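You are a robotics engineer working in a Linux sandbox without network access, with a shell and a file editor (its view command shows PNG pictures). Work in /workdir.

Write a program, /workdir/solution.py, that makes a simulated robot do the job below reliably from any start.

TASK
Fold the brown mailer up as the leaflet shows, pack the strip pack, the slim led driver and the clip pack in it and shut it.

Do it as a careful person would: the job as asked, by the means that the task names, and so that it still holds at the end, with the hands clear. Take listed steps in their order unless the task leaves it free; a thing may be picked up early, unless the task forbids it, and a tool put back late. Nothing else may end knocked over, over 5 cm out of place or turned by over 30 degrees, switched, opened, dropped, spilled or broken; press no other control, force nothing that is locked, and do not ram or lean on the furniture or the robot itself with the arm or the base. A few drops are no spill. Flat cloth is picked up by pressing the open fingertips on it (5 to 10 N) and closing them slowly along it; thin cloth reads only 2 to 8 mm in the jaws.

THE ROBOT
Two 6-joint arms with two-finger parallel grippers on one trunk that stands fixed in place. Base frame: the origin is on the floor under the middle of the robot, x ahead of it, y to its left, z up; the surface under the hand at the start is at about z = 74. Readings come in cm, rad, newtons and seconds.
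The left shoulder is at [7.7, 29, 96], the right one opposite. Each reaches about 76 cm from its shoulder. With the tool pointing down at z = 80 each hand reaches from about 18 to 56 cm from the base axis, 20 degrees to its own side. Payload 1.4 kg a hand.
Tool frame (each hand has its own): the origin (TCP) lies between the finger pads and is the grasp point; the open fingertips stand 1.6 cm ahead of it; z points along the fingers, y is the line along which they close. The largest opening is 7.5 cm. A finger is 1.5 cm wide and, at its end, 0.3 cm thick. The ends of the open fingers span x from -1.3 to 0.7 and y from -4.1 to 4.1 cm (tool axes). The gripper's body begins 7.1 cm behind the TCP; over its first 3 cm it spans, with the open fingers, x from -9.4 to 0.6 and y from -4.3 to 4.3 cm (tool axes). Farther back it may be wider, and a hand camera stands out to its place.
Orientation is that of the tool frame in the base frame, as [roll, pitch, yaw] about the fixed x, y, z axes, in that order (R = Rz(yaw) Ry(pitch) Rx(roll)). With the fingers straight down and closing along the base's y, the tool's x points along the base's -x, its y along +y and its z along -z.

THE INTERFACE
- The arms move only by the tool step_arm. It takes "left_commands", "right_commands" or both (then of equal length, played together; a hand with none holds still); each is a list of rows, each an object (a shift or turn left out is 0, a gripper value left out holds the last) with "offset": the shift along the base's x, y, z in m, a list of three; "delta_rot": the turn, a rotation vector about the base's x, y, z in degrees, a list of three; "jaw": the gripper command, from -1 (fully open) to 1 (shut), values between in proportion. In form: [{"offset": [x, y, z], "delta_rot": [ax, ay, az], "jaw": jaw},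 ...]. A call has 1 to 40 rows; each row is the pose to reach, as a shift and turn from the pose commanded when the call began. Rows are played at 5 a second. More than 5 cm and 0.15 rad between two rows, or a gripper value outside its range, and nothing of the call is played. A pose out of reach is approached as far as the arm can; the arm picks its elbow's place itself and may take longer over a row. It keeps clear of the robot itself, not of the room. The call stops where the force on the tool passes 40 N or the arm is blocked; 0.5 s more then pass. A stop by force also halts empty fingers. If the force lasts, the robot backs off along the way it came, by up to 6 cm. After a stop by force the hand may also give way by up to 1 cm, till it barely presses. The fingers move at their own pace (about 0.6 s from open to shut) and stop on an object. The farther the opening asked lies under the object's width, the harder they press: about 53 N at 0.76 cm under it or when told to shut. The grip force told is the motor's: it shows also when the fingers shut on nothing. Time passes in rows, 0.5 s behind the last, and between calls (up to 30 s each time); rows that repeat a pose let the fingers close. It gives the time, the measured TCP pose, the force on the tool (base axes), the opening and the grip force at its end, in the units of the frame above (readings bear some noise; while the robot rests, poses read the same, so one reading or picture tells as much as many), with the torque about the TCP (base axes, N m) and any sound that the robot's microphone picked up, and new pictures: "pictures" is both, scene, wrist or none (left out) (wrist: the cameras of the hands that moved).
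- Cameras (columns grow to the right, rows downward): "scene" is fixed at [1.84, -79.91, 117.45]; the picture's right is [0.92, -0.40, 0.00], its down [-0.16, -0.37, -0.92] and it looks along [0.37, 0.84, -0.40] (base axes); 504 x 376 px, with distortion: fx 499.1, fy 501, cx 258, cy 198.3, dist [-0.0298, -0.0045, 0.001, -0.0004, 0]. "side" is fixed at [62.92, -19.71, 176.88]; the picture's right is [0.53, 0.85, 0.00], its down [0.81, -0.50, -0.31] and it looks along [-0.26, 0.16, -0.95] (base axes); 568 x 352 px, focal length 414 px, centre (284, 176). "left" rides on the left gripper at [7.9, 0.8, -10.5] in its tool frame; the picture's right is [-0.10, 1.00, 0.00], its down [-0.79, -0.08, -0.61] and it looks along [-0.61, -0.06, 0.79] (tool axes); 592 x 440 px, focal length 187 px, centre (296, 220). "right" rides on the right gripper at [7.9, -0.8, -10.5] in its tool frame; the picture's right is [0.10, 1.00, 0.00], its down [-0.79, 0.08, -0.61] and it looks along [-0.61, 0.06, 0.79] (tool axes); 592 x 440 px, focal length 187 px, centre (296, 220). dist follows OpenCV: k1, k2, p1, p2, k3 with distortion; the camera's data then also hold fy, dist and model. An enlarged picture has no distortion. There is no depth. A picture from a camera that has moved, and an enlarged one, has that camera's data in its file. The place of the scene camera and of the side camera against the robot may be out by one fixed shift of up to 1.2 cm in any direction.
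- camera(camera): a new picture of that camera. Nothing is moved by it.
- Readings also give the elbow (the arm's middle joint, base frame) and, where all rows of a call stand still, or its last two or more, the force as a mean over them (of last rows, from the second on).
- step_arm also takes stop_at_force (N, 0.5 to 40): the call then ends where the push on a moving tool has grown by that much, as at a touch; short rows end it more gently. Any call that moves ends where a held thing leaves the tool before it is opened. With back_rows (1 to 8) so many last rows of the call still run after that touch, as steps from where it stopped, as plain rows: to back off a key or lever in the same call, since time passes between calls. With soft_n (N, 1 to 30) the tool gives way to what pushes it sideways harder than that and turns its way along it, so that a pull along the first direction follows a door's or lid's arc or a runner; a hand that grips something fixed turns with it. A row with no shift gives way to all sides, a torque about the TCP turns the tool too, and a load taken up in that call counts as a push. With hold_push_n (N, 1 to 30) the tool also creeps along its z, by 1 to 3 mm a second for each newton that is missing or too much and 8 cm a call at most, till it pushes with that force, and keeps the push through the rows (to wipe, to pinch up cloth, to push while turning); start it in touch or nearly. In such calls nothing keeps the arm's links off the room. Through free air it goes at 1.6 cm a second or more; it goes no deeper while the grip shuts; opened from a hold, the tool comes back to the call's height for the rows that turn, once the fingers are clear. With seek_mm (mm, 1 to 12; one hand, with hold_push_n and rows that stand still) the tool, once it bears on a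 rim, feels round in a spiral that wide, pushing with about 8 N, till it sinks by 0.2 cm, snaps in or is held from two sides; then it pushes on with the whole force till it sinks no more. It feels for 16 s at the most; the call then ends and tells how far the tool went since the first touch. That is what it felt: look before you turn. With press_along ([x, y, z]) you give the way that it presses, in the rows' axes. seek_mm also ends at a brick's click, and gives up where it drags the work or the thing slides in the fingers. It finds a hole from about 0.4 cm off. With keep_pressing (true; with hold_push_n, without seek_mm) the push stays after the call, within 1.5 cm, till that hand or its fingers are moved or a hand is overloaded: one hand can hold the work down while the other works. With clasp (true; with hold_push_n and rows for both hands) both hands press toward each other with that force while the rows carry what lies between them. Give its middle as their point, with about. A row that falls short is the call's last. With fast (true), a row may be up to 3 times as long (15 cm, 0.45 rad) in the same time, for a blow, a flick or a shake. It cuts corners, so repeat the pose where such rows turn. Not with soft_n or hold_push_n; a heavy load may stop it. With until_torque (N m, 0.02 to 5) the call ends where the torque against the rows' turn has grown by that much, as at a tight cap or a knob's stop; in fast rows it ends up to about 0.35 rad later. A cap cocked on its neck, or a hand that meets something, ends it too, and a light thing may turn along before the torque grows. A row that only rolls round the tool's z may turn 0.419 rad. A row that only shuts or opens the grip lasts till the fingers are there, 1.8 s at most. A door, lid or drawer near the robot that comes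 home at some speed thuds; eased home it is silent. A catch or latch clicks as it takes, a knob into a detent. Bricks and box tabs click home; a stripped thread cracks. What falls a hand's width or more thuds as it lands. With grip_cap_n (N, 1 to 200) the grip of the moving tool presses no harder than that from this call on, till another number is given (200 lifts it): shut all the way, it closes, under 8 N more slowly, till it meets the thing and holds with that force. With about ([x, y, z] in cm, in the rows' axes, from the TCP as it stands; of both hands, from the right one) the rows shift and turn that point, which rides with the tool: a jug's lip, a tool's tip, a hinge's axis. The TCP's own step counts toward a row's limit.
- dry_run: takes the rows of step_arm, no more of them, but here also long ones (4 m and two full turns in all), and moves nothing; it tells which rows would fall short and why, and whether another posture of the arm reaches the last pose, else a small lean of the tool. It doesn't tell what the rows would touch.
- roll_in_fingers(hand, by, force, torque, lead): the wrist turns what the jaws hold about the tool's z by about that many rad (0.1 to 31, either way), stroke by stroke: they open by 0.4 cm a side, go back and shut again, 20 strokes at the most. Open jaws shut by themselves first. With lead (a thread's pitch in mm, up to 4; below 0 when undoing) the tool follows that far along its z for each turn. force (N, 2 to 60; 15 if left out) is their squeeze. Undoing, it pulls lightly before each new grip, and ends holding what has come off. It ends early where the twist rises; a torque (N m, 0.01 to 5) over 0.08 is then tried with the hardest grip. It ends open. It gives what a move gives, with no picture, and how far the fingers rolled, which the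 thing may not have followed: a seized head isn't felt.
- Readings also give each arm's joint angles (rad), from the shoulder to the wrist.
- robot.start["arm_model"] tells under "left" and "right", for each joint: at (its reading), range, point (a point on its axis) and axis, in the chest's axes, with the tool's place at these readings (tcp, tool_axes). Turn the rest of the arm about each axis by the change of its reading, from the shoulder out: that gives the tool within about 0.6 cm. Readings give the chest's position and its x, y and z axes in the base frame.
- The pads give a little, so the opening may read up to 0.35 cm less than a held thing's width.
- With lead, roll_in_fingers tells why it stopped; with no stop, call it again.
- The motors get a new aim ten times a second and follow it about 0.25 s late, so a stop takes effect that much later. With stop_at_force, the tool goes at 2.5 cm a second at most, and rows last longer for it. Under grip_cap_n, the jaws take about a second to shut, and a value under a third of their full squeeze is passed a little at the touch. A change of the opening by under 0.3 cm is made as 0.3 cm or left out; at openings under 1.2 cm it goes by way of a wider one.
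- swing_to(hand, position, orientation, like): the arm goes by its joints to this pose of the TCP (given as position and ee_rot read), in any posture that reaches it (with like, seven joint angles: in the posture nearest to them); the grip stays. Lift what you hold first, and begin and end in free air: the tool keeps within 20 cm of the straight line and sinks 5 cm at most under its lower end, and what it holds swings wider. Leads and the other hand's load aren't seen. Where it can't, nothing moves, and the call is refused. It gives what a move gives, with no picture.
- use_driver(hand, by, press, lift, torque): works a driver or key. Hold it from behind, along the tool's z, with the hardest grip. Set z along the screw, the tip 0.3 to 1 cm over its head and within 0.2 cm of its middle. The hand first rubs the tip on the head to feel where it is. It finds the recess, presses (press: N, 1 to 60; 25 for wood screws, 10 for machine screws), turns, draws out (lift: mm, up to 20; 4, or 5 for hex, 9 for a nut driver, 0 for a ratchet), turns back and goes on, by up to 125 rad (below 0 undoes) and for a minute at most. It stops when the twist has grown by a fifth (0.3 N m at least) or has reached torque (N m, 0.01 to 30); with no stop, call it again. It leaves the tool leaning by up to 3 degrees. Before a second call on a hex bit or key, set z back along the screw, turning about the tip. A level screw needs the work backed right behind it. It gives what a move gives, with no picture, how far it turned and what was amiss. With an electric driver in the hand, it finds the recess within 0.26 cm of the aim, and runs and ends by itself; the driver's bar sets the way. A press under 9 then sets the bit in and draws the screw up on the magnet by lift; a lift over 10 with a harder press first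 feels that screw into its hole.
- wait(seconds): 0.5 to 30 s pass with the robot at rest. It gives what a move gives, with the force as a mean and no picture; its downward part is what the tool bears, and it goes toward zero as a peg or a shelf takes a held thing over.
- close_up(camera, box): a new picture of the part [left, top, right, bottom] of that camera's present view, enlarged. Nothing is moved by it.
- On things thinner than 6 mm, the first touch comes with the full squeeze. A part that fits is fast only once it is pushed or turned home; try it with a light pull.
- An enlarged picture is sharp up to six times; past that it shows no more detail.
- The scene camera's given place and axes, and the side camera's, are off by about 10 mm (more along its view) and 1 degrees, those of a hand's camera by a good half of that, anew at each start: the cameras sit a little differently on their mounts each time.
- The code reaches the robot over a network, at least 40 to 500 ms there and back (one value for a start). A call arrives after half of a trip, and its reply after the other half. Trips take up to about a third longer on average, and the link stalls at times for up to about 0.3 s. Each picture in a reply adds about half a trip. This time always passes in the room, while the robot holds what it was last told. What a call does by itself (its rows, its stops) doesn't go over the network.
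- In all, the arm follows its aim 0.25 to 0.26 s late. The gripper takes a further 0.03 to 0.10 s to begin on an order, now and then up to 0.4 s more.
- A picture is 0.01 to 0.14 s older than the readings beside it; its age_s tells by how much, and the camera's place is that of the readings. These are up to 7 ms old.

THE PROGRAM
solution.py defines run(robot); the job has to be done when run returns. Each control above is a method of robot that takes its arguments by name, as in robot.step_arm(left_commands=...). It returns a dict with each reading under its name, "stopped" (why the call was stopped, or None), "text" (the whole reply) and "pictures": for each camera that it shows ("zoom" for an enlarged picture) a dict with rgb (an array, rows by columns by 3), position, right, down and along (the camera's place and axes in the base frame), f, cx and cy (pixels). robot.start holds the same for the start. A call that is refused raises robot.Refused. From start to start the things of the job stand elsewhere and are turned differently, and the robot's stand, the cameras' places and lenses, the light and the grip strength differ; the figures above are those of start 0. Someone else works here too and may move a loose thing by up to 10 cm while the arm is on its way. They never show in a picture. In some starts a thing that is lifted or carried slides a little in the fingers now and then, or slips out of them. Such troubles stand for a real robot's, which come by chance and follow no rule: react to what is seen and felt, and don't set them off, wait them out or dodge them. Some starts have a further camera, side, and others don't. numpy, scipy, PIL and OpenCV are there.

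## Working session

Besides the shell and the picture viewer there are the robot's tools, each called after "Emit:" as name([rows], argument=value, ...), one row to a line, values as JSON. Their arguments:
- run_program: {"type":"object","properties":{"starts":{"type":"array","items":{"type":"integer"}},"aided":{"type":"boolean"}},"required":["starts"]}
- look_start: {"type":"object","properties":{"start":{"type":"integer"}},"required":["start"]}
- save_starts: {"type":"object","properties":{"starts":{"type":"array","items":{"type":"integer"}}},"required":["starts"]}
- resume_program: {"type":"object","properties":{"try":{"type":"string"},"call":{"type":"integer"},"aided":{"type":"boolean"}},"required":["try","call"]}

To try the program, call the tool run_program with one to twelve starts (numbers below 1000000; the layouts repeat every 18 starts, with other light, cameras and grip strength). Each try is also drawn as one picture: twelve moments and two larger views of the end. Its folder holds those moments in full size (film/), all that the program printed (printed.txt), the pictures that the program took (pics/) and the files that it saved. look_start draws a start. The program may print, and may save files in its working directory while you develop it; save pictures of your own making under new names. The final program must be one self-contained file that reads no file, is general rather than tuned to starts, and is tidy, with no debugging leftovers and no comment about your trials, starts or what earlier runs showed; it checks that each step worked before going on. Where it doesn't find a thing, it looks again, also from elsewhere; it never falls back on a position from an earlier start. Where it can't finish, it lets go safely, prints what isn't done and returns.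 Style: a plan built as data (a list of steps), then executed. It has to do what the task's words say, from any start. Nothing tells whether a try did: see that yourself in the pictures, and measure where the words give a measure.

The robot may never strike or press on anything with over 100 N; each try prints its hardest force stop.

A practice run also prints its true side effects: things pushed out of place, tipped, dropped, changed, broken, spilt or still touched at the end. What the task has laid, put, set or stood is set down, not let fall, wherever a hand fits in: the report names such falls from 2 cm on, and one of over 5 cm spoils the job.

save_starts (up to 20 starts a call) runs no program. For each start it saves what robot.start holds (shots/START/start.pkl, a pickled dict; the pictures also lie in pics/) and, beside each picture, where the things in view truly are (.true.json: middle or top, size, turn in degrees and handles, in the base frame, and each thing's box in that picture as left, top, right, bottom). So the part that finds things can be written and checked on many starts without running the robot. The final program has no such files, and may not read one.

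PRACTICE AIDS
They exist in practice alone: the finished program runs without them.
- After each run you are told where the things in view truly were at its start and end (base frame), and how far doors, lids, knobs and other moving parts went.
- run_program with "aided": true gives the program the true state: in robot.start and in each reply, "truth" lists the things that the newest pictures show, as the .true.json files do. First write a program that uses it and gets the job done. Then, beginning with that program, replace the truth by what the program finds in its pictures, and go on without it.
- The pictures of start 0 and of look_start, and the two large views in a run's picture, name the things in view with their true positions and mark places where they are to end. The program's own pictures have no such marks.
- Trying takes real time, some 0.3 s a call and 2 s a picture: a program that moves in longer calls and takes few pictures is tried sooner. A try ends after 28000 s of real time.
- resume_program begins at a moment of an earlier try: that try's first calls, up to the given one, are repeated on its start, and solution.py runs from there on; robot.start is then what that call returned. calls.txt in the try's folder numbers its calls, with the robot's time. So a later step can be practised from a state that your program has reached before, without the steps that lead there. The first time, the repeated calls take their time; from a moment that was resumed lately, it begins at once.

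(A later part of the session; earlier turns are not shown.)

```bash
cd /workdir && cat src/f_fold.py
```

```text
# ----------------------------------------------------------------------- folding the walls

MIDDLE = flat(38, 0, 0)


def require(condition, trouble):
    if not condition:
        raise Trouble(trouble)


def carried(job, hand, goal, frame, share=1.0):
    """Where a pose gets to when the mailer is moved that share of the way to a goal in the room."""
    return job.from_room(hand, blend(job.place, goal, share) @ mirrored(hand, frame))


def raising(job, hand):
    """The way of a hand that raises the back wall by its ear, and brings the mailer to the middle."""
    return [carried(job, hand, MIDDLE, low_grip(wall, 42), share) for wall, share in (
        (15, 0), (25, 0.15), (35, 0.4), (45, 0.65), (58, 0.9), (73, 1))]


def first_grip(job):
    """The hand that reaches its back ear best, the skew with which it pries and the slant of its grip."""
    def merit(choice):
        hand, skew, slant = choice
        poses = [on_ear(0, 6.3), on_ear(28, 7.5), on_ear(22, 9, 45, skew, 3), on_ear(5, 6.8, 45, skew, 3),
                 low_grip(0, 45, slant)]
        margin = min(job.margin(hand, poses + raising(job, hand) * (slant == 22)), job.margin(OTHER[hand], [holder(0)]))
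        return (True, slant, -abs(skew), margin) if margin > 0.11 else (False, 0, 0, margin)

    best = max(((hand, skew, slant) for hand in SIDE for skew in (0, 12, 24, 33) for slant in (22, 10, 0)), key=merit)
    require(merit(best)[-1] > 0, 'no hand reaches a back ear')
    return best


def pry_ear(job, hand, force):
    """Lifts a flat ear by pushing a fingertip against its cut edge and raising it."""
    def on_edge(ear, push, reach=5.56):
        axes = ear_panel('back', 0, ear)[:3, :3]
        return job.pushing(hand, shifted(on_ear(ear, reach), felt), axes @ [0, -push, min(2, ear / 8)], tip)

    tip, felt = finger(1, 4), np.zeros(3)
    job.move(hand, [shifted(on_ear(0, 6.7), height * UP) for height in (3, 0.8, -0.35)], 4, step=1, hold=1)
    job.probe(hand)
    felt[2] = apply(job.at(hand), tip)[2] - 0.08
    job.move(hand, [on_edge(0, 0, 6.7), on_edge(0, 0, 4.9), on_edge(0, force, 5.2)], step=0.4, hold=1)
    job.probe(hand)
    felt[1] = apply(job.at(hand), tip)[1] - EAR_V - 5.56
    if felt[1] > -1.4:
        job.move(hand, [on_edge(ear, force) for ear in range(5, 51, 5)], step=0.4, hold=1)
    job.probe(hand)
    job.move(hand, [on_edge(35, 0), on_edge(28, 0, 7.5)], step=0.8)
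    job.probe(hand)


def take_back_ear(job, hand, skew, slant):
    helper, ear, ready = OTHER[hand], hand + ' back ear', on_ear(22, 9, 45, skew, 3)
    job.move_both({hand: ready, helper: holder(10)}, {hand: 3, helper: 0}, step=4)
    job.look({ear: (job.angles[ear], 5)}, shift=2)
    job.move(helper, [holder(1.5), holder(0.6), holder(-0.7)], step=1.2)
    for force in (7, 9, 7, 11, 9):
        if job.angles[ear] < 10:
            pry_ear(job, hand, force)
            job.move(hand, ready, 3)
            job.look({ear: (12, 10)})
        if job.angles[ear] >= 10:
            job.move(hand, [on_ear(angle, reach, 45, skew, 3) for angle, reach in (
                (15, 7.5), (5, 6.8), (6, 4.8), (25, 4.6), (43, 4.4), (43, 2.4))], 3, step=1)
            job.move(hand, low_grip(0, 45, slant), 1.2)
            if job.grip(hand, low_grip(0, 45, slant)):
                job.move(helper, [holder(0.8), holder(12)], step=3)
                return
            job.let_go(hand, 3)
            job.move(hand, ready)
            job.look({ear: (12, 10)})
    raise Trouble('the back ear could not be lifted')


def bring_blank_near(job):
    """Draws the blank to where a hand can take a back ear with the slant that it needs."""
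    hand, skew, slant = first_grip(job)
    if slant < 22:
        take_back_ear(job, hand, skew, slant)
        goal = flat(min(37, job.place[0, 3]), 3 * SIDE[hand], 14 * SIDE[hand])
        job.move(hand, [carried(job, hand, goal, low_grip(4, 45, slant), share) for share in (0, 0.5, 1)], step=1.5)
        job.place = goal
        job.move(hand, low_grip(0, 33, slant), step=1)
        job.let_go(hand, 2.5)
        job.look({hand + ' back ear': (20, 10)}, shift=2)


def raise_back_wall(job):
    """One hand raises the wall by its ear, then both take the ears from above."""
    hand, skew, slant = first_grip(job)
    helper = OTHER[hand]
    take_back_ear(job, hand, skew, slant)
    job.travel({helper: MIDDLE @ mirrored(helper, tool([-2, 22, 16], lean(-50, 18), V))}, {helper: 3}, step=4)
    job.move(hand, raising(job, hand), step=1.3, hold=1)
    job.place = MIDDLE
    job.move(helper, backed(high_grip(70, 0), 8), step=4)
    for _ in range(3):
        job.look({'back': (71, 5), 'base': (0, 2), hand + ' back ear': (40, 5)}, shift=1.5)
        wall = job.angles['back'] - job.angles['base']
        job.move(helper, [backed(high_grip(wall, 0), 4), high_grip(wall, 0)], 3, step=1.5)
        if job.grip(helper, high_grip(wall, 0)):
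            break
        job.let_go(helper)
    require(job.width(helper) < 1, 'the raised back wall could not be taken over')
    job.move(hand, low_grip(wall, 35), 3, hold=3)
    job.move(hand, backed(low_grip(wall, 30), 7), step=2)
    job.move(helper, high_grip(92, 0), step=1, hold=1)
    for _ in range(3):
        job.move(hand, backed(high_grip(90, 15), 8), 4, step=2)
        job.look({'back': (89, 4), 'base': (1, 2), hand + ' back ear': (20, 8)})
        ear = job.angles[hand + ' back ear']
        job.move(hand, [backed(high_grip(90, ear - 3), 2), high_grip(90, ear - 6)], step=2)
        if job.grip(hand, high_grip(90, 5)):
            return
        job.let_go(hand, 4)
    raise Trouble('the second back ear could not be taken')


def crease_back_wall(job):
    """Bends the wall far over, so that it will stand upright by itself."""
    def bend(stages, **options):
        job.move_both({hand: [job.pushing(hand, high_grip(wall, ear), force * panel('back', {'back': wall})[:3, 2], TCP)
                              for wall, ear, force in stages] for hand in SIDE}, step=1, **options)

    goal = flat(46.5, 0, 0)
    job.move_both({hand: carried(job, hand, goal, high_grip(92, 0)) for hand in SIDE}, step=1.5, hold=1)
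    job.place = goal
    job.look({'back': (90, 4), 'base': (1, 2), 'left back ear': (0, 4), 'right back ear': (0, 4)})
    bend([(110, -15, 4), (130, -40, 5), (150, -62, 7), (164, -80, 11)], hold=12)
    bend([(150, -62, 3), (130, -40, 2), (110, -15, 1), (92, 0, 0), (90, 12, 0)], hold=1)
    require(all(0.1 < job.width(hand) < 0.8 for hand in SIDE), 'a back ear slipped out')


def raise_front_wall(job):
    """The right hand tips the blank back, the left one takes the front wall from below."""
    goal = flat(44.5, -1.5, -8)
    job.move_both({hand: carried(job, hand, goal, high_grip(88, 4)) for hand in SIDE}, step=1.5, hold=1)
    job.place = goal
    job.let_go('left', 3, 4.5)
    job.move('right', [high_grip(75, 2), high_grip(63, 0)], step=1, hold=1)
    job.move('left', tool([-2, 20, 17], lean(-80, 30), -U), 5, step=4)
    for _ in range(3):
        job.move('left', shifted(scoop(56, -13, 8, 5), 3 * V), 5, step=4)
        job.look({'base': (10, 5), 'back': (74, 5), 'front': (job.angles['front'], 8), 'left back ear': (-4, 6)})
        job.move('left', [scoop(56, -13.8, 4, 5), scoop(55, -13.4, 0.8, 5), scoop(50, -10, 0.7, 5)], step=1.2)
        job.move('left', [scoop(50, -9.6, 2.5, 5), scoop(50, -9.6, 2.5, 2.5), scoop(50, -8.4, 2.9, 0.3)],
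                 [5, 2.5, 0], step=0.4, hold=3)
        if 0.1 < job.width('left') < 1.2:
            break
        job.let_go('left', 5)
    require(job.width('left') < 1.2, 'the front wall could not be taken')
    job.move('right', high_grip(63, 0), 3, hold=2)
    job.move('right', [backed(high_grip(63, 0), 5), shifted(backed(high_grip(63, 0), 5), [-3, 3, 6])], step=2)
    job.move('left', [shifted(clamp(wall), UP) for wall in (60, 75, 94)], step=1.2, hold=1)
    require(0.1 < job.width('left') < 0.8, 'the front wall slipped out')
    job.move('left', shifted(clamp(94), -2 * UP), step=0.25, stop_at_force=7)
    job.move('right', LOOKOUT, 0, step=4)
    job.look({'base': (0, 1), 'front': (90, 4), 'back': (78, 8), 'right back ear': (-4, 6)}, shift=1.5)


def centre_mailer(job):
    """The hand on the front wall brings the mailer to where both hands can work on it."""
    goal, start = flat(40, 0, 0), job.aim('left')
    end = carried(job, 'left', goal, start)
    job.move('left', [shifted(start, 0.4 * UP), shifted(end, 0.4 * UP), end], step=1.5, hold=1)
    job.place = goal
    job.look({'base': (0, 1), 'front': (90, 3), 'back': (job.angles['back'], 3)}, shift=1.5)
    upright = clamp()
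    upright[2, 3] = job.at('left')[2, 3] - 0.2
    job.settle('left', upright)
    job.look({'base': (0, 1), 'front': (90, 2), 'back': (job.angles['back'], 2)})


def fold_ear(job, hand, wall):
    """Sweeps an ear far round, so that it springs back to square."""
    def sweep(ear):
        return ear_sweep(wall, job.angles[wall], ear)[0]

    def push(ear):
        frame, way = ear_sweep(wall, job.angles[wall], ear)
        return job.pushing(hand, frame, max(0, 0.8 + 0.024 * ear) * way)

    first = min(job.angles[f'{hand} {wall} ear'], 40)
    start = sweep(first - 18)
    job.move(hand, [shifted(start, [0, 7, 6]), shifted(start, [0, 3, 0.5])], 0, step=3)
    job.move(hand, [start] + [push(ear) for ear in (*np.arange(first, 100, 15), *np.linspace(110, 165, 5))],
             step=1.2, hold=2)
    job.move(hand, [sweep(ear) for ear in (140, 115, 90, 65)] + [shifted(sweep(65), [0, 3, 6])], step=2)


def fold_ears(job, hand):
    todo = ['back', 'front']
    for _ in range(3):
        for wall in todo:
            fold_ear(job, hand, wall)
        job.move(hand, LOOKOUT, step=4)
        job.look({'back': (job.angles['back'], 8), 'front': (90, 2),
                  f'{hand} back ear': (88, 30), f'{hand} front ear': (88, 30)})
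        todo = [wall for wall in ('back', 'front') if job.angles[f'{hand} {wall} ear'] < 70]
        if not todo:
            return
    raise Trouble(f'a {hand} ear did not fold')


def change_hands(job, hand):
    """A hand takes the front wall over from the other."""
    for _ in range(3):
        job.move(hand, backed(clamp(), 7), 4, step=3)
        job.move(hand, clamp(), step=1.5)
        if job.grip(hand, clamp()):
            break
        job.let_go(hand, 4)
    require(job.width(hand) < 0.8, 'the front wall could not be taken over')
    job.let_go(OTHER[hand])
    job.settle(hand, shifted(clamp(), -0.3 * UP))
    job.move(OTHER[hand], LOOKOUT, 0, step=4)
    job.look({'front': (90, 2), 'back': (job.angles['back'], 3)})


def hold_both_walls(job, hand):
    """Sets the back wall upright; then one grip on the overlapping ears holds both walls."""
    aim = 87
    for _ in range(4):
        if job.angles['back'] > 85:
            break
        start = behind_lid(job.angles['back'] - 8)
        job.move(hand, [shifted(backed(start, 7), [-5, 2, 1]), backed(start, 5), start], 0, step=3)
        job.move(hand, [behind_lid(80), behind_lid(aim)], step=1.2, hold=1)
        job.move(hand, [behind_lid(83), behind_lid(81), backed(behind_lid(81), 7)], step=2)
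        job.move(hand, LOOKOUT, step=4)
        job.look({'back': (87, 4), 'front': (90, 2)})
        aim += min(88 - job.angles['back'], 6)
    for _ in range(3):
        job.move(hand, [shifted(BOTH_EARS, [-3, 7, 9]), shifted(BOTH_EARS, 7 * UP)], 3.5, step=3)
        job.move(hand, BOTH_EARS, step=1.5, hold=1)
        if job.grip(hand, BOTH_EARS):
            job.let_go(OTHER[hand])
            return
        job.let_go(hand, 3.5)
    raise Trouble('the ears could not be gripped')


def raise_side(job, hand):
    """The holding hand lifts the mailer a little, so that the fingers get under the flat side."""
    def under(v, height):
        return side_tool([-2.5, v, height], np.interp(v, [22, 26], [50, 36]), FINGER_END)

    helper = OTHER[hand]
    held = job.aim(helper)
    job.move_both({helper: shifted(held, 2.5 * UP), hand: under(27, 6)}, {hand: 0}, step=3)
    job.move(hand, [under(26, 0.9), under(22, 0.9)], step=1.3)
    job.move_both({helper: held, hand: roller(18, 0, 50, 0)[0]}, step=1)
    job.move(hand, [rolling(job, hand, outer, 0, 50, 0, 1.2 + outer / 60) for outer in (30, 45)], step=1.5)


def rolling(job, hand, outer, fold, tilt, width, force):
    frame, way = roller(outer, fold, tilt, width)
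    return job.pushing(hand, frame, force * way, (0.3, -width / 2, 1.6))


def roll_side(job, hand):
    """Stands the outer wall up, and rolls the inner one over the ears and down."""
    job.move(hand, [rolling(job, hand, outer, 0, 50, 0, 1.2 + outer / 60) for outer in (60, 75, 90)], 0,
             step=1.5, hold=1)
    stages = [(20, 50, 2, 3.5), (40, 50, 4.4, 4)]
    stages += [(fold, roller_span(fold)[0], roller_span(fold)[1] + 0.4, 3) for fold in (60, 75, 90)]
    job.move(hand, [rolling(job, hand, 90, *stage) for stage in stages], [stage[2] for stage in stages],
             step=1, hold=1)
    folds = (105, 120, 135)
    job.move(hand, [roller(90, fold, *roller_span(fold))[0] for fold in folds],
             [roller_span(fold)[1] for fold in folds], step=0.6, hold=2)
    job.move(hand, [squeezer(15, 4.6, 1.6), squeezer(8, 4.2, 1)], [4.6, 4.2], step=0.5)
    job.move(hand, [squeezer(2 * (width - 1), width, 1) for width in (3, 2, 0.9)], [3, 2, 0.9], step=0.3)


def seat_side(job, hand):
    """Squeezes the inner wall against the outer one and presses its tabs into their slots."""
    def on_top(height):
        return tool([-0.5, 9.3, height], lean(0, 20), -U)

    job.move(hand, squeezer(0, 0.9, 1), 0, hold=1)
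    doubled = 0.6 < job.width(hand) < 1.3
    job.move(hand, squeezer(0, 0.9, 1), 3)
    job.move(hand, astride(9), step=3)
    job.move(hand, on_top(8.5), 0, hold=2)
    job.move(hand, [on_top(7.3), on_top(5.9)], step=0.4, hold=2)
    job.move(hand, on_top(9))
    return doubled


def lock_side(job, hand):
    job.move(hand, LOOKOUT, 0, step=4)
    job.look({'back': (job.angles['back'], 2), 'front': (90, 2)})
    raise_side(job, hand)
    job.look({hand + ' outer': (42, 8), hand + ' top': (0, 4)})
    job.heard = ''
    roll_side(job, hand)
    seat_side(job, hand)
    job.angles.update({hand + ' outer': 90, hand + ' top': 90, hand + ' inner': 90})


def hold_locked_side(job, hand):
    job.move(hand, astride(9), 3, hold=1)
    job.move(hand, astride(3))
    require(job.grip(hand, astride(3), 0.6, 1.3), 'the locked side could not be gripped')
    job.let_go(OTHER[hand])


def let_go_of_box(job, hand):
    job.let_go(hand, 3, 8)
    job.move_both(dict.fromkeys(SIDE, LOOKOUT), step=4)
    job.look({'back': (90, 2), 'front': (90, 2)})
```

```bash
cd /workdir && cat src/g_pack.py src/h_shut.py src/i_plan.py
```

```text
# ---------------------------------------------------------------------------------- packing

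SQUEEZE = 20
# Where each thing goes (u, v), and the tilt that keeps the hand clear of the lid.
BERTHS = {'slim led driver': (2.8, -3.05, 22), 'clip pack': (2.8, 4.75, 22), 'strip pack': (-1.1, 0, -3)}
SEARCH = ((36, 28), (36, -28), (56, 28), (56, -28), (50, 6), (28, 10), (28, -10), (40, 46), (40, -46), (50, -10))


def hand_for(place):
    return 'left' if place[1, 3] > -4 else 'right'


def overlook(x, y):
    """A pose from which the hand's camera sees that part of the table."""
    return tool([np.clip(x + 3, 30, 43), np.clip(y, -44, 44), TABLE + 18], lean(0, np.interp(x, [36, 60], [0, 28])), -U)


def survey(job, x, y):
    hand = hand_for(flat(x, y, 0))
    ways = {hand: overlook(x, y)}
    if abs(job.true(OTHER[hand])[1, 3] - y) < 28:
        ways[OTHER[hand]] = overlook(36, -34 * SIDE[hand])
    job.travel(ways, {hand: OPEN}, step=4, hold=1)
    return job.view(hand)


def look_for_thing(job, name, near=None):
    """Looks where the thing was last, then over the whole table."""
    for x, y in ([near[:2, 3]] if near is not None else []) + list(SEARCH):
        view = survey(job, x, y)
        for other in THINGS:
            place = find_thing(view, other) if other == name or other not in job.things else None
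            if place is not None:
                job.things[other] = place
            if place is not None and other == name:
                return
    raise Trouble(f'the {name} was not found')


def find_things(job):
    for name in THINGS:
        if name not in job.things:
            look_for_thing(job, name)


def thing_grip(turn, slant, tilt=0):
    """A grip from above in a thing's own frame; with no turn, the fingers close across its width."""
    along = cos(slant) * lean(90, tilt) + sin(slant) * U
    height = 0.3 + 0.7 * abs(sin(slant)) + 2.6 * abs(sin(tilt))
    return flat(0, 0, turn, 0) @ tool([0, 0, height], along, -U)


def packing_grips(name, hand):
    """The farther in a berth lies, the more the hand must slant to clear the far wall."""
    slant = np.interp(BERTHS[name][1] * SIDE[hand], [-5, -3, 0, 5], [30, 22, 15, 10])
    return [(turn, slant, 0) for turn in (0, 180)]


def approach(frame):
    return [shifted(backed(frame, 8), [-0.15 * (frame[0, 3] - 35), 0, 5]), backed(frame, 8), frame]


def choose_grip(job, hand, place, grips, inmost=-np.inf):
    """Of the grips (turn, slant, tilt) that the hand can reach, the one that keeps it best off the room."""
    choices = []
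    for grip in grips:
        way = approach(place @ thing_grip(*grip))
        hull = apply(way[-1], HULL)
        margin = min(job.arms[hand].margin(frame) for frame in way)
        overhang = max(0, hull[:, 0].max() - max(place[0, 3] + 2, 55))
        if margin > 0.12 and overhang < 6 and (SIDE[hand] * hull[:, 1]).min() > inmost:
            choices.append((overhang + abs(grip[2]) / 4 + abs(grip[1] - 15) / 30 - 4 * min(margin, 0.5), grip))
    return min(choices)[1] if choices else None


def pick(job, hand, name, grips):
    """Takes a thing, after a last look at it. Gives the hand's pose in the thing's frame, or None."""
    for _ in range(5):
        place = job.things[name]
        grip = choose_grip(job, hand, place, grips)
        if grip is None:
            return None
        held, width = thing_grip(*grip), THINGS[name][0][0 if grip[0] % 180 else 1]
        job.travel({hand: approach(place @ held)[:2]}, {hand: OPEN}, step=4, hold=1)
        seen = find_thing(job.view(hand), name)
        if seen is None:
            job.travel({hand: approach(place @ held)[0]})
            look_for_thing(job, name, place)
            continue
        job.things[name] = seen = seen @ flat(0, 0, 180 * (seen[:2, 0] @ place[:2, 0] < 0), 0)
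        if np.linalg.norm(seen[:3, 3] - place[:3, 3]) > 2.5 or seen[:2, 0] @ place[:2, 0] < cos(15):
            continue
        job.travel({hand: [backed(seen @ held, 3), seen @ held]}, {hand: min(OPEN, width + 2.4)}, step=1.5, hold=1)
        job.travel({hand: seen @ held}, {hand: 0}, hold=5, grip_cap_n=SQUEEZE)
        if abs(job.width(hand) - width) < 0.6:
            lag = (inverse(seen) @ job.true(hand) - held)[:3, 3]
            return shifted(held, lag - (lag @ held[:3, 1]) * held[:3, 1])
        job.travel({hand: seen @ held}, {hand: OPEN}, hold=2, grip_cap_n=200)
        job.travel({hand: backed(seen @ held, 8)})
    raise Trouble(f'the {name} could not be picked up')


def release(job, hand, way_out):
    job.travel({hand: job.arms[hand].true(job.aims[hand])}, {hand: job.width(hand) + 1}, hold=3, grip_cap_n=200)
    job.travel({hand: way_out})


def in_the_way(job, name, place):
    """Whether a thing at this place lies where the blank or the hands will pass."""
    corners = apply(place, corners_of(name, (0,)))
    around = np.concatenate([corners + 3 * heading(azimuth) for azimuth in range(0, 360, 45)])
    swept = any((panel_at(apply(inverse(blend(job.place, MIDDLE, share)), around)) >= 0).any()
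                for share in np.linspace(0, 1, 6))
    by_ear = np.abs(apply(inverse(job.place), corners)[:, :2] - [13, 20 * SIDE[first_grip(job)[0]]]) < 11
    by_box = np.abs(corners[:, :2] - [42, 0]) < [22, 32]
    return swept or by_ear.all(1).any() or by_box.all(1).any()


def find_parking(job, hand, name):
    """Free places for a thing, the best first."""
    view = survey(job, 42, 38 * SIDE[hand])
    length, width, _ = THINGS[name][0]
    area = [(x, y, 0) for x in np.linspace(-length / 2 - 2, length / 2 + 2, 25)
            for y in np.linspace(-width / 2 - 2.5, width / 2 + 2.5, 15)]
    spots = [flat(x, y * SIDE[hand], 0) for x in range(30, 49, 2) for y in range(35, 52, 2)]
    spots.sort(key=lambda spot: np.hypot(spot[0, 3] - 40, 0.6 * (abs(spot[1, 3]) - 35)))
    spots = [spot for spot in spots if is_bare_table(view, apply(spot, area))]
    spots = list(islice((spot for spot in spots if is_ready(job, hand, name, spot)), 12))
    require(spots, f'there is no room to set the {name} aside')
    return spots


def is_ready(job, hand, name, place):
    """Whether a thing at this place is off the mailer's way, and can be taken from there for packing."""
    return not in_the_way(job, name, place) and choose_grip(job, hand, place, packing_grips(name, hand), 17)


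def set_aside(job, name):
    for _ in range(4):
        hand = hand_for(job.things[name])
        if is_ready(job, hand, name, job.things[name]):
            return
        spots = find_parking(job, hand, name)
        turns = (0, 180, 90, 270) if THINGS[name][0][0] < 6 else (0, 180)
        held = pick(job, hand, name, [(turn, slant, tilt) for turn in turns for slant in (-15, 0, 15, 30, 42)
                                      for tilt in (0, 8, -8, 16, -16, 24, -24)])
        require(held is not None, f'the {name} is out of reach')
        spot = max((spot @ flat(0, 0, turn, 0) for spot in spots for turn in (0, 180)),
                   key=lambda place: min(0.2, job.arms[hand].margin(backed(place @ held, 3))))
        job.travel({hand: [shifted(job.true(hand), 3 * UP), shifted(spot @ held, 3 * UP)]})
        if job.width(hand) > 1:
            job.travel({hand: spot @ held}, step=1, hold=1)
        release(job, hand, [backed(spot @ held, 2), shifted(backed(spot @ held, 2), 8 * UP)])
        look_for_thing(job, name, spot)
    raise Trouble(f'the {name} could not be set aside')


def pack(job, name):
    u, v, tilt = BERTHS[name]
    for _ in range(4):
        hand = hand_for(job.things[name])
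        job.move(hand, shifted(LOOKOUT, [0, 12, 0]), step=4)
        held = pick(job, hand, name, packing_grips(name, hand))
        require(held is not None, f'the {name} is out of reach')
        lowest = CARD + 0.05 + THINGS[name][0][1] / 2 * abs(sin(tilt))
        lying = hinge([u, 0, lowest], -V, tilt) @ flat(u, v, -90 * SIDE[hand] + 180 * (held[0, 0] > 0), lowest)
        berth = mirrored(hand, lying @ held)
        over = shifted(berth, 8.5 * -lean(0, tilt))
        job.travel({hand: shifted(job.true(hand), 3 * UP)})
        job.move(hand, [pose([over[0, 3], 21, 5.5], over[:3, :3]), pose([over[0, 3], 19, over[2, 3]], over[:3, :3]), over])
        if job.width(hand) > 1:
            job.move(hand, berth, step=1.2, hold=1)
            release(job, hand, job.to_room(hand, over))
            job.move(hand, LOOKOUT, step=4)
            job.look({'back': (90, 2), 'front': (90, 2)})
            return
        job.move(hand, LOOKOUT, step=4)
        look_for_thing(job, name, job.things[name])
    raise Trouble(f'the {name} could not be packed')


# -------------------------------------------------------------------------- shutting the lid

def hold_lid(job, hand):
    job.move_both(dict.fromkeys(SIDE, LOOKOUT), step=4)
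    for _ in range(3):
        job.look({'back': (job.angles['back'], 2), 'lid': (0, 2)})
        grip = lid_grip(job.angles['back'])
        job.move(hand, [shifted(backed(grip, 10), [-8, 3, 2]), backed(grip, 10)], 5, step=3)
        job.move(hand, grip, step=1.5)
        if job.grip(hand, grip):
            return
        job.let_go(hand, 5, 10)
    raise Trouble('the lid could not be gripped')


def fold_tuck(job, hand):
    def sweep(tuck):
        return tuck_sweep(job.angles['back'], tuck)[0]

    def push(tuck):
        frame, way = tuck_sweep(job.angles['back'], tuck)
        return job.pushing(hand, frame, 0.7 * crease_force(tuck, 16.6, 4.6) * way)

    for _ in range(3):
        start = sweep(-20)
        job.move(hand, [shifted(start, [-2, 9, 3]), shifted(start, [0, 5, 3]), start], 0, step=3)
        job.move(hand, [push(tuck) for tuck in (0, 20, 40, 60, 80, 100, 115)], step=1, hold=1)
        job.move(hand, [sweep(100), sweep(75), sweep(45), shifted(sweep(40), [-2, 6, 5])], step=1.5)
        job.move(hand, LOOKOUT, step=4)
        job.look({'back': (job.angles['back'], 2), 'tuck': (55, 25)})
        if job.angles['tuck'] > 40:
            return
    raise Trouble('the tuck flap did not fold')


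def fold_wing(job, hand):
    """Rolls a wing right over onto the lid, and ends with both squeezed together."""
    def push(wing, gap):
        frame, width, way = wing_roller(job.angles['back'], wing, gap)
        force = 0.7 * crease_force(wing, 10.5, 4.5) * way
        return job.pushing(hand, frame, force * [wing <= 90, 1, 1]), width

    start = wing_roller(job.angles['back'], -18, 0.5)[0]
    job.move(hand, [shifted(start, [-2, 7, 5]), shifted(start, [0, 4, 2]), start], 0, step=3)
    for stages in ([(0, 0.6), (20, 0.6), (45, 0.6), (60, 0.6), (75, 0.6), (90, 0.6)],
                   [(105, 0.4), (120, 0.2), (135, 0.1), (150, 0), (168, 0)]):
        job.move(hand, *zip(*(push(*stage) for stage in stages)), step=0.8, hold=1)
    require(job.grip(hand, wing_roller(job.angles['back'], 170, 0)[0], 0.35, 1.3), f'the {hand} wing did not fold')
    job.angles[hand + ' wing'] = 172


def leave_wing(job, hand):
    way, widths, _ = zip(*(wing_roller(job.angles['back'], wing, gap) for wing, gap in (
        (165, 0.2), (150, 0.2), (125, 0.4), (100, 0.6), (70, 0.8))))
    job.move(hand, [*way, shifted(way[-1], [0, 5, 3])], [*widths, widths[-1]], step=1.5)
    job.angles[hand + ' wing'] = 97


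def fold_wings(job, hand):
    """The hand begins while the other holds the lid; then its own grip holds the lid in turn."""
    fold_wing(job, hand)
    job.let_go(OTHER[hand], 4, 9)
    fold_wing(job, OTHER[hand])
    leave_wing(job, hand)
    leave_wing(job, OTHER[hand])
    job.move_both(dict.fromkeys(SIDE, LOOKOUT), step=4)
    job.look({'back': (90, 2), 'lid': (0, 3), 'tuck': (job.angles['tuck'], 5),
              'left wing': (97, 10), 'right wing': (97, 10)})


def shut_lid(job, hand):
    """The fingers cup lid and tuck flap and lead the flap in, while the other hand backs the box."""
    helper = OTHER[hand]
    job.move(helper, [shifted(backed(backstop(1.5), 9), [-6, 3, 8]), shifted(backed(backstop(1.5), 9), 2 * UP),
                      backstop(1.5), backstop(0.1)], 0)
    start, width = lid_cup(0, 40, 0, 2)
    job.move(hand, [shifted(start, [-3, 8, 1]), shifted(start, [-1, 3, 1]), start], width, step=3)
    job.move(hand, *zip(*(lid_cup(*stage) for stage in (
        (2, 58, 0, 2), (15, 64, 0, 1.6), (28, 76, 0, 1.2), (40, 88, 2, 0.5)))), step=0.8, hold=1)
    lag = {hand: np.zeros(3), helper: np.zeros(3)}
    for stage in ((45, 99, 9, 0), (50, 108, 17, 0), (54, 115, 23, 0), (60, 115, 27, 0), (66, 114, 30, 0)):
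        cup, width = lid_cup(*stage)
        goals = {hand: cup, helper: backstop(0)}
        job.move_both({name: shifted(goals[name], lag[name]) for name in SIDE}, {hand: width}, step=0.6, hold=1)
        for name in SIDE:
            lag[name] += 0.8 * (apply(goals[name], FINGER_END) - apply(job.at(name), FINGER_END))
            lag[name] = np.clip(lag[name], -0.6, 0.6)
    stages = ((70, 22, 5), (76, 8, 6.2), (83, 0, 7.4), (90, 0, 7.4), (96, 0, 7.4))
    job.move(hand, [shifted(lid_press(*stage), [-0.3, 0, -0.2]) for stage in stages],
             [stage[2] for stage in stages], step=0.5, hold=15)
    job.move(hand, shifted(lid_press(90, 0, 7.4), 6 * UP), step=1)
    job.move(helper, [backstop(1.5), shifted(backed(backstop(1.5), 9), 4 * UP)])
    job.move_both(dict.fromkeys(SIDE, LOOKOUT), step=4)
    job.look({'lid': (88, 25), 'tuck': (90, 20)})


# --------------------------------------------------------------------------------- the plan

def withdraw(job):
    job.move_both(dict.fromkeys(SIDE, shifted(LOOKOUT, [0, 5, 3])), dict.fromkeys(SIDE, OPEN), step=4)


PLAN = [
    ('find the blank', calibrate),
    ('find the things', find_things),
    *[(f'set the {name} aside', set_aside, name) for name in THINGS],
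    ('bring the blank near', bring_blank_near),
    ('raise the back wall', raise_back_wall),
    ('crease the back wall', crease_back_wall),
    ('raise the front wall', raise_front_wall),
    ('centre the mailer', centre_mailer),
    ('fold the right ears', fold_ears, 'right'),
    ('change hands', change_hands, 'right'),
    ('fold the left ears', fold_ears, 'left'),
    ('hold both walls', hold_both_walls, 'left'),
    ('lock the right side', lock_side, 'right'),
    ('hold the right side', hold_locked_side, 'right'),
    ('lock the left side', lock_side, 'left'),
    ('let go of the box', let_go_of_box, 'right'),
    *[(f'pack the {name}', pack, name) for name in BERTHS],
    ('hold the lid', hold_lid, 'left'),
    ('fold the tuck flap', fold_tuck, 'right'),
    ('fold the wings', fold_wings, 'right'),
    ('shut the lid', shut_lid, 'right'),
    ('withdraw', withdraw),
]


def run(robot):
    job = Job(robot)
    for number, (_, step, *arguments) in enumerate(PLAN):
        try:
            step(job, *arguments)
        except (Trouble, robot.Refused) as trouble:
            print(f'Stopped, because {trouble}. Not done:', ', '.join(title for title, *_ in PLAN[number:]))
            return
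```

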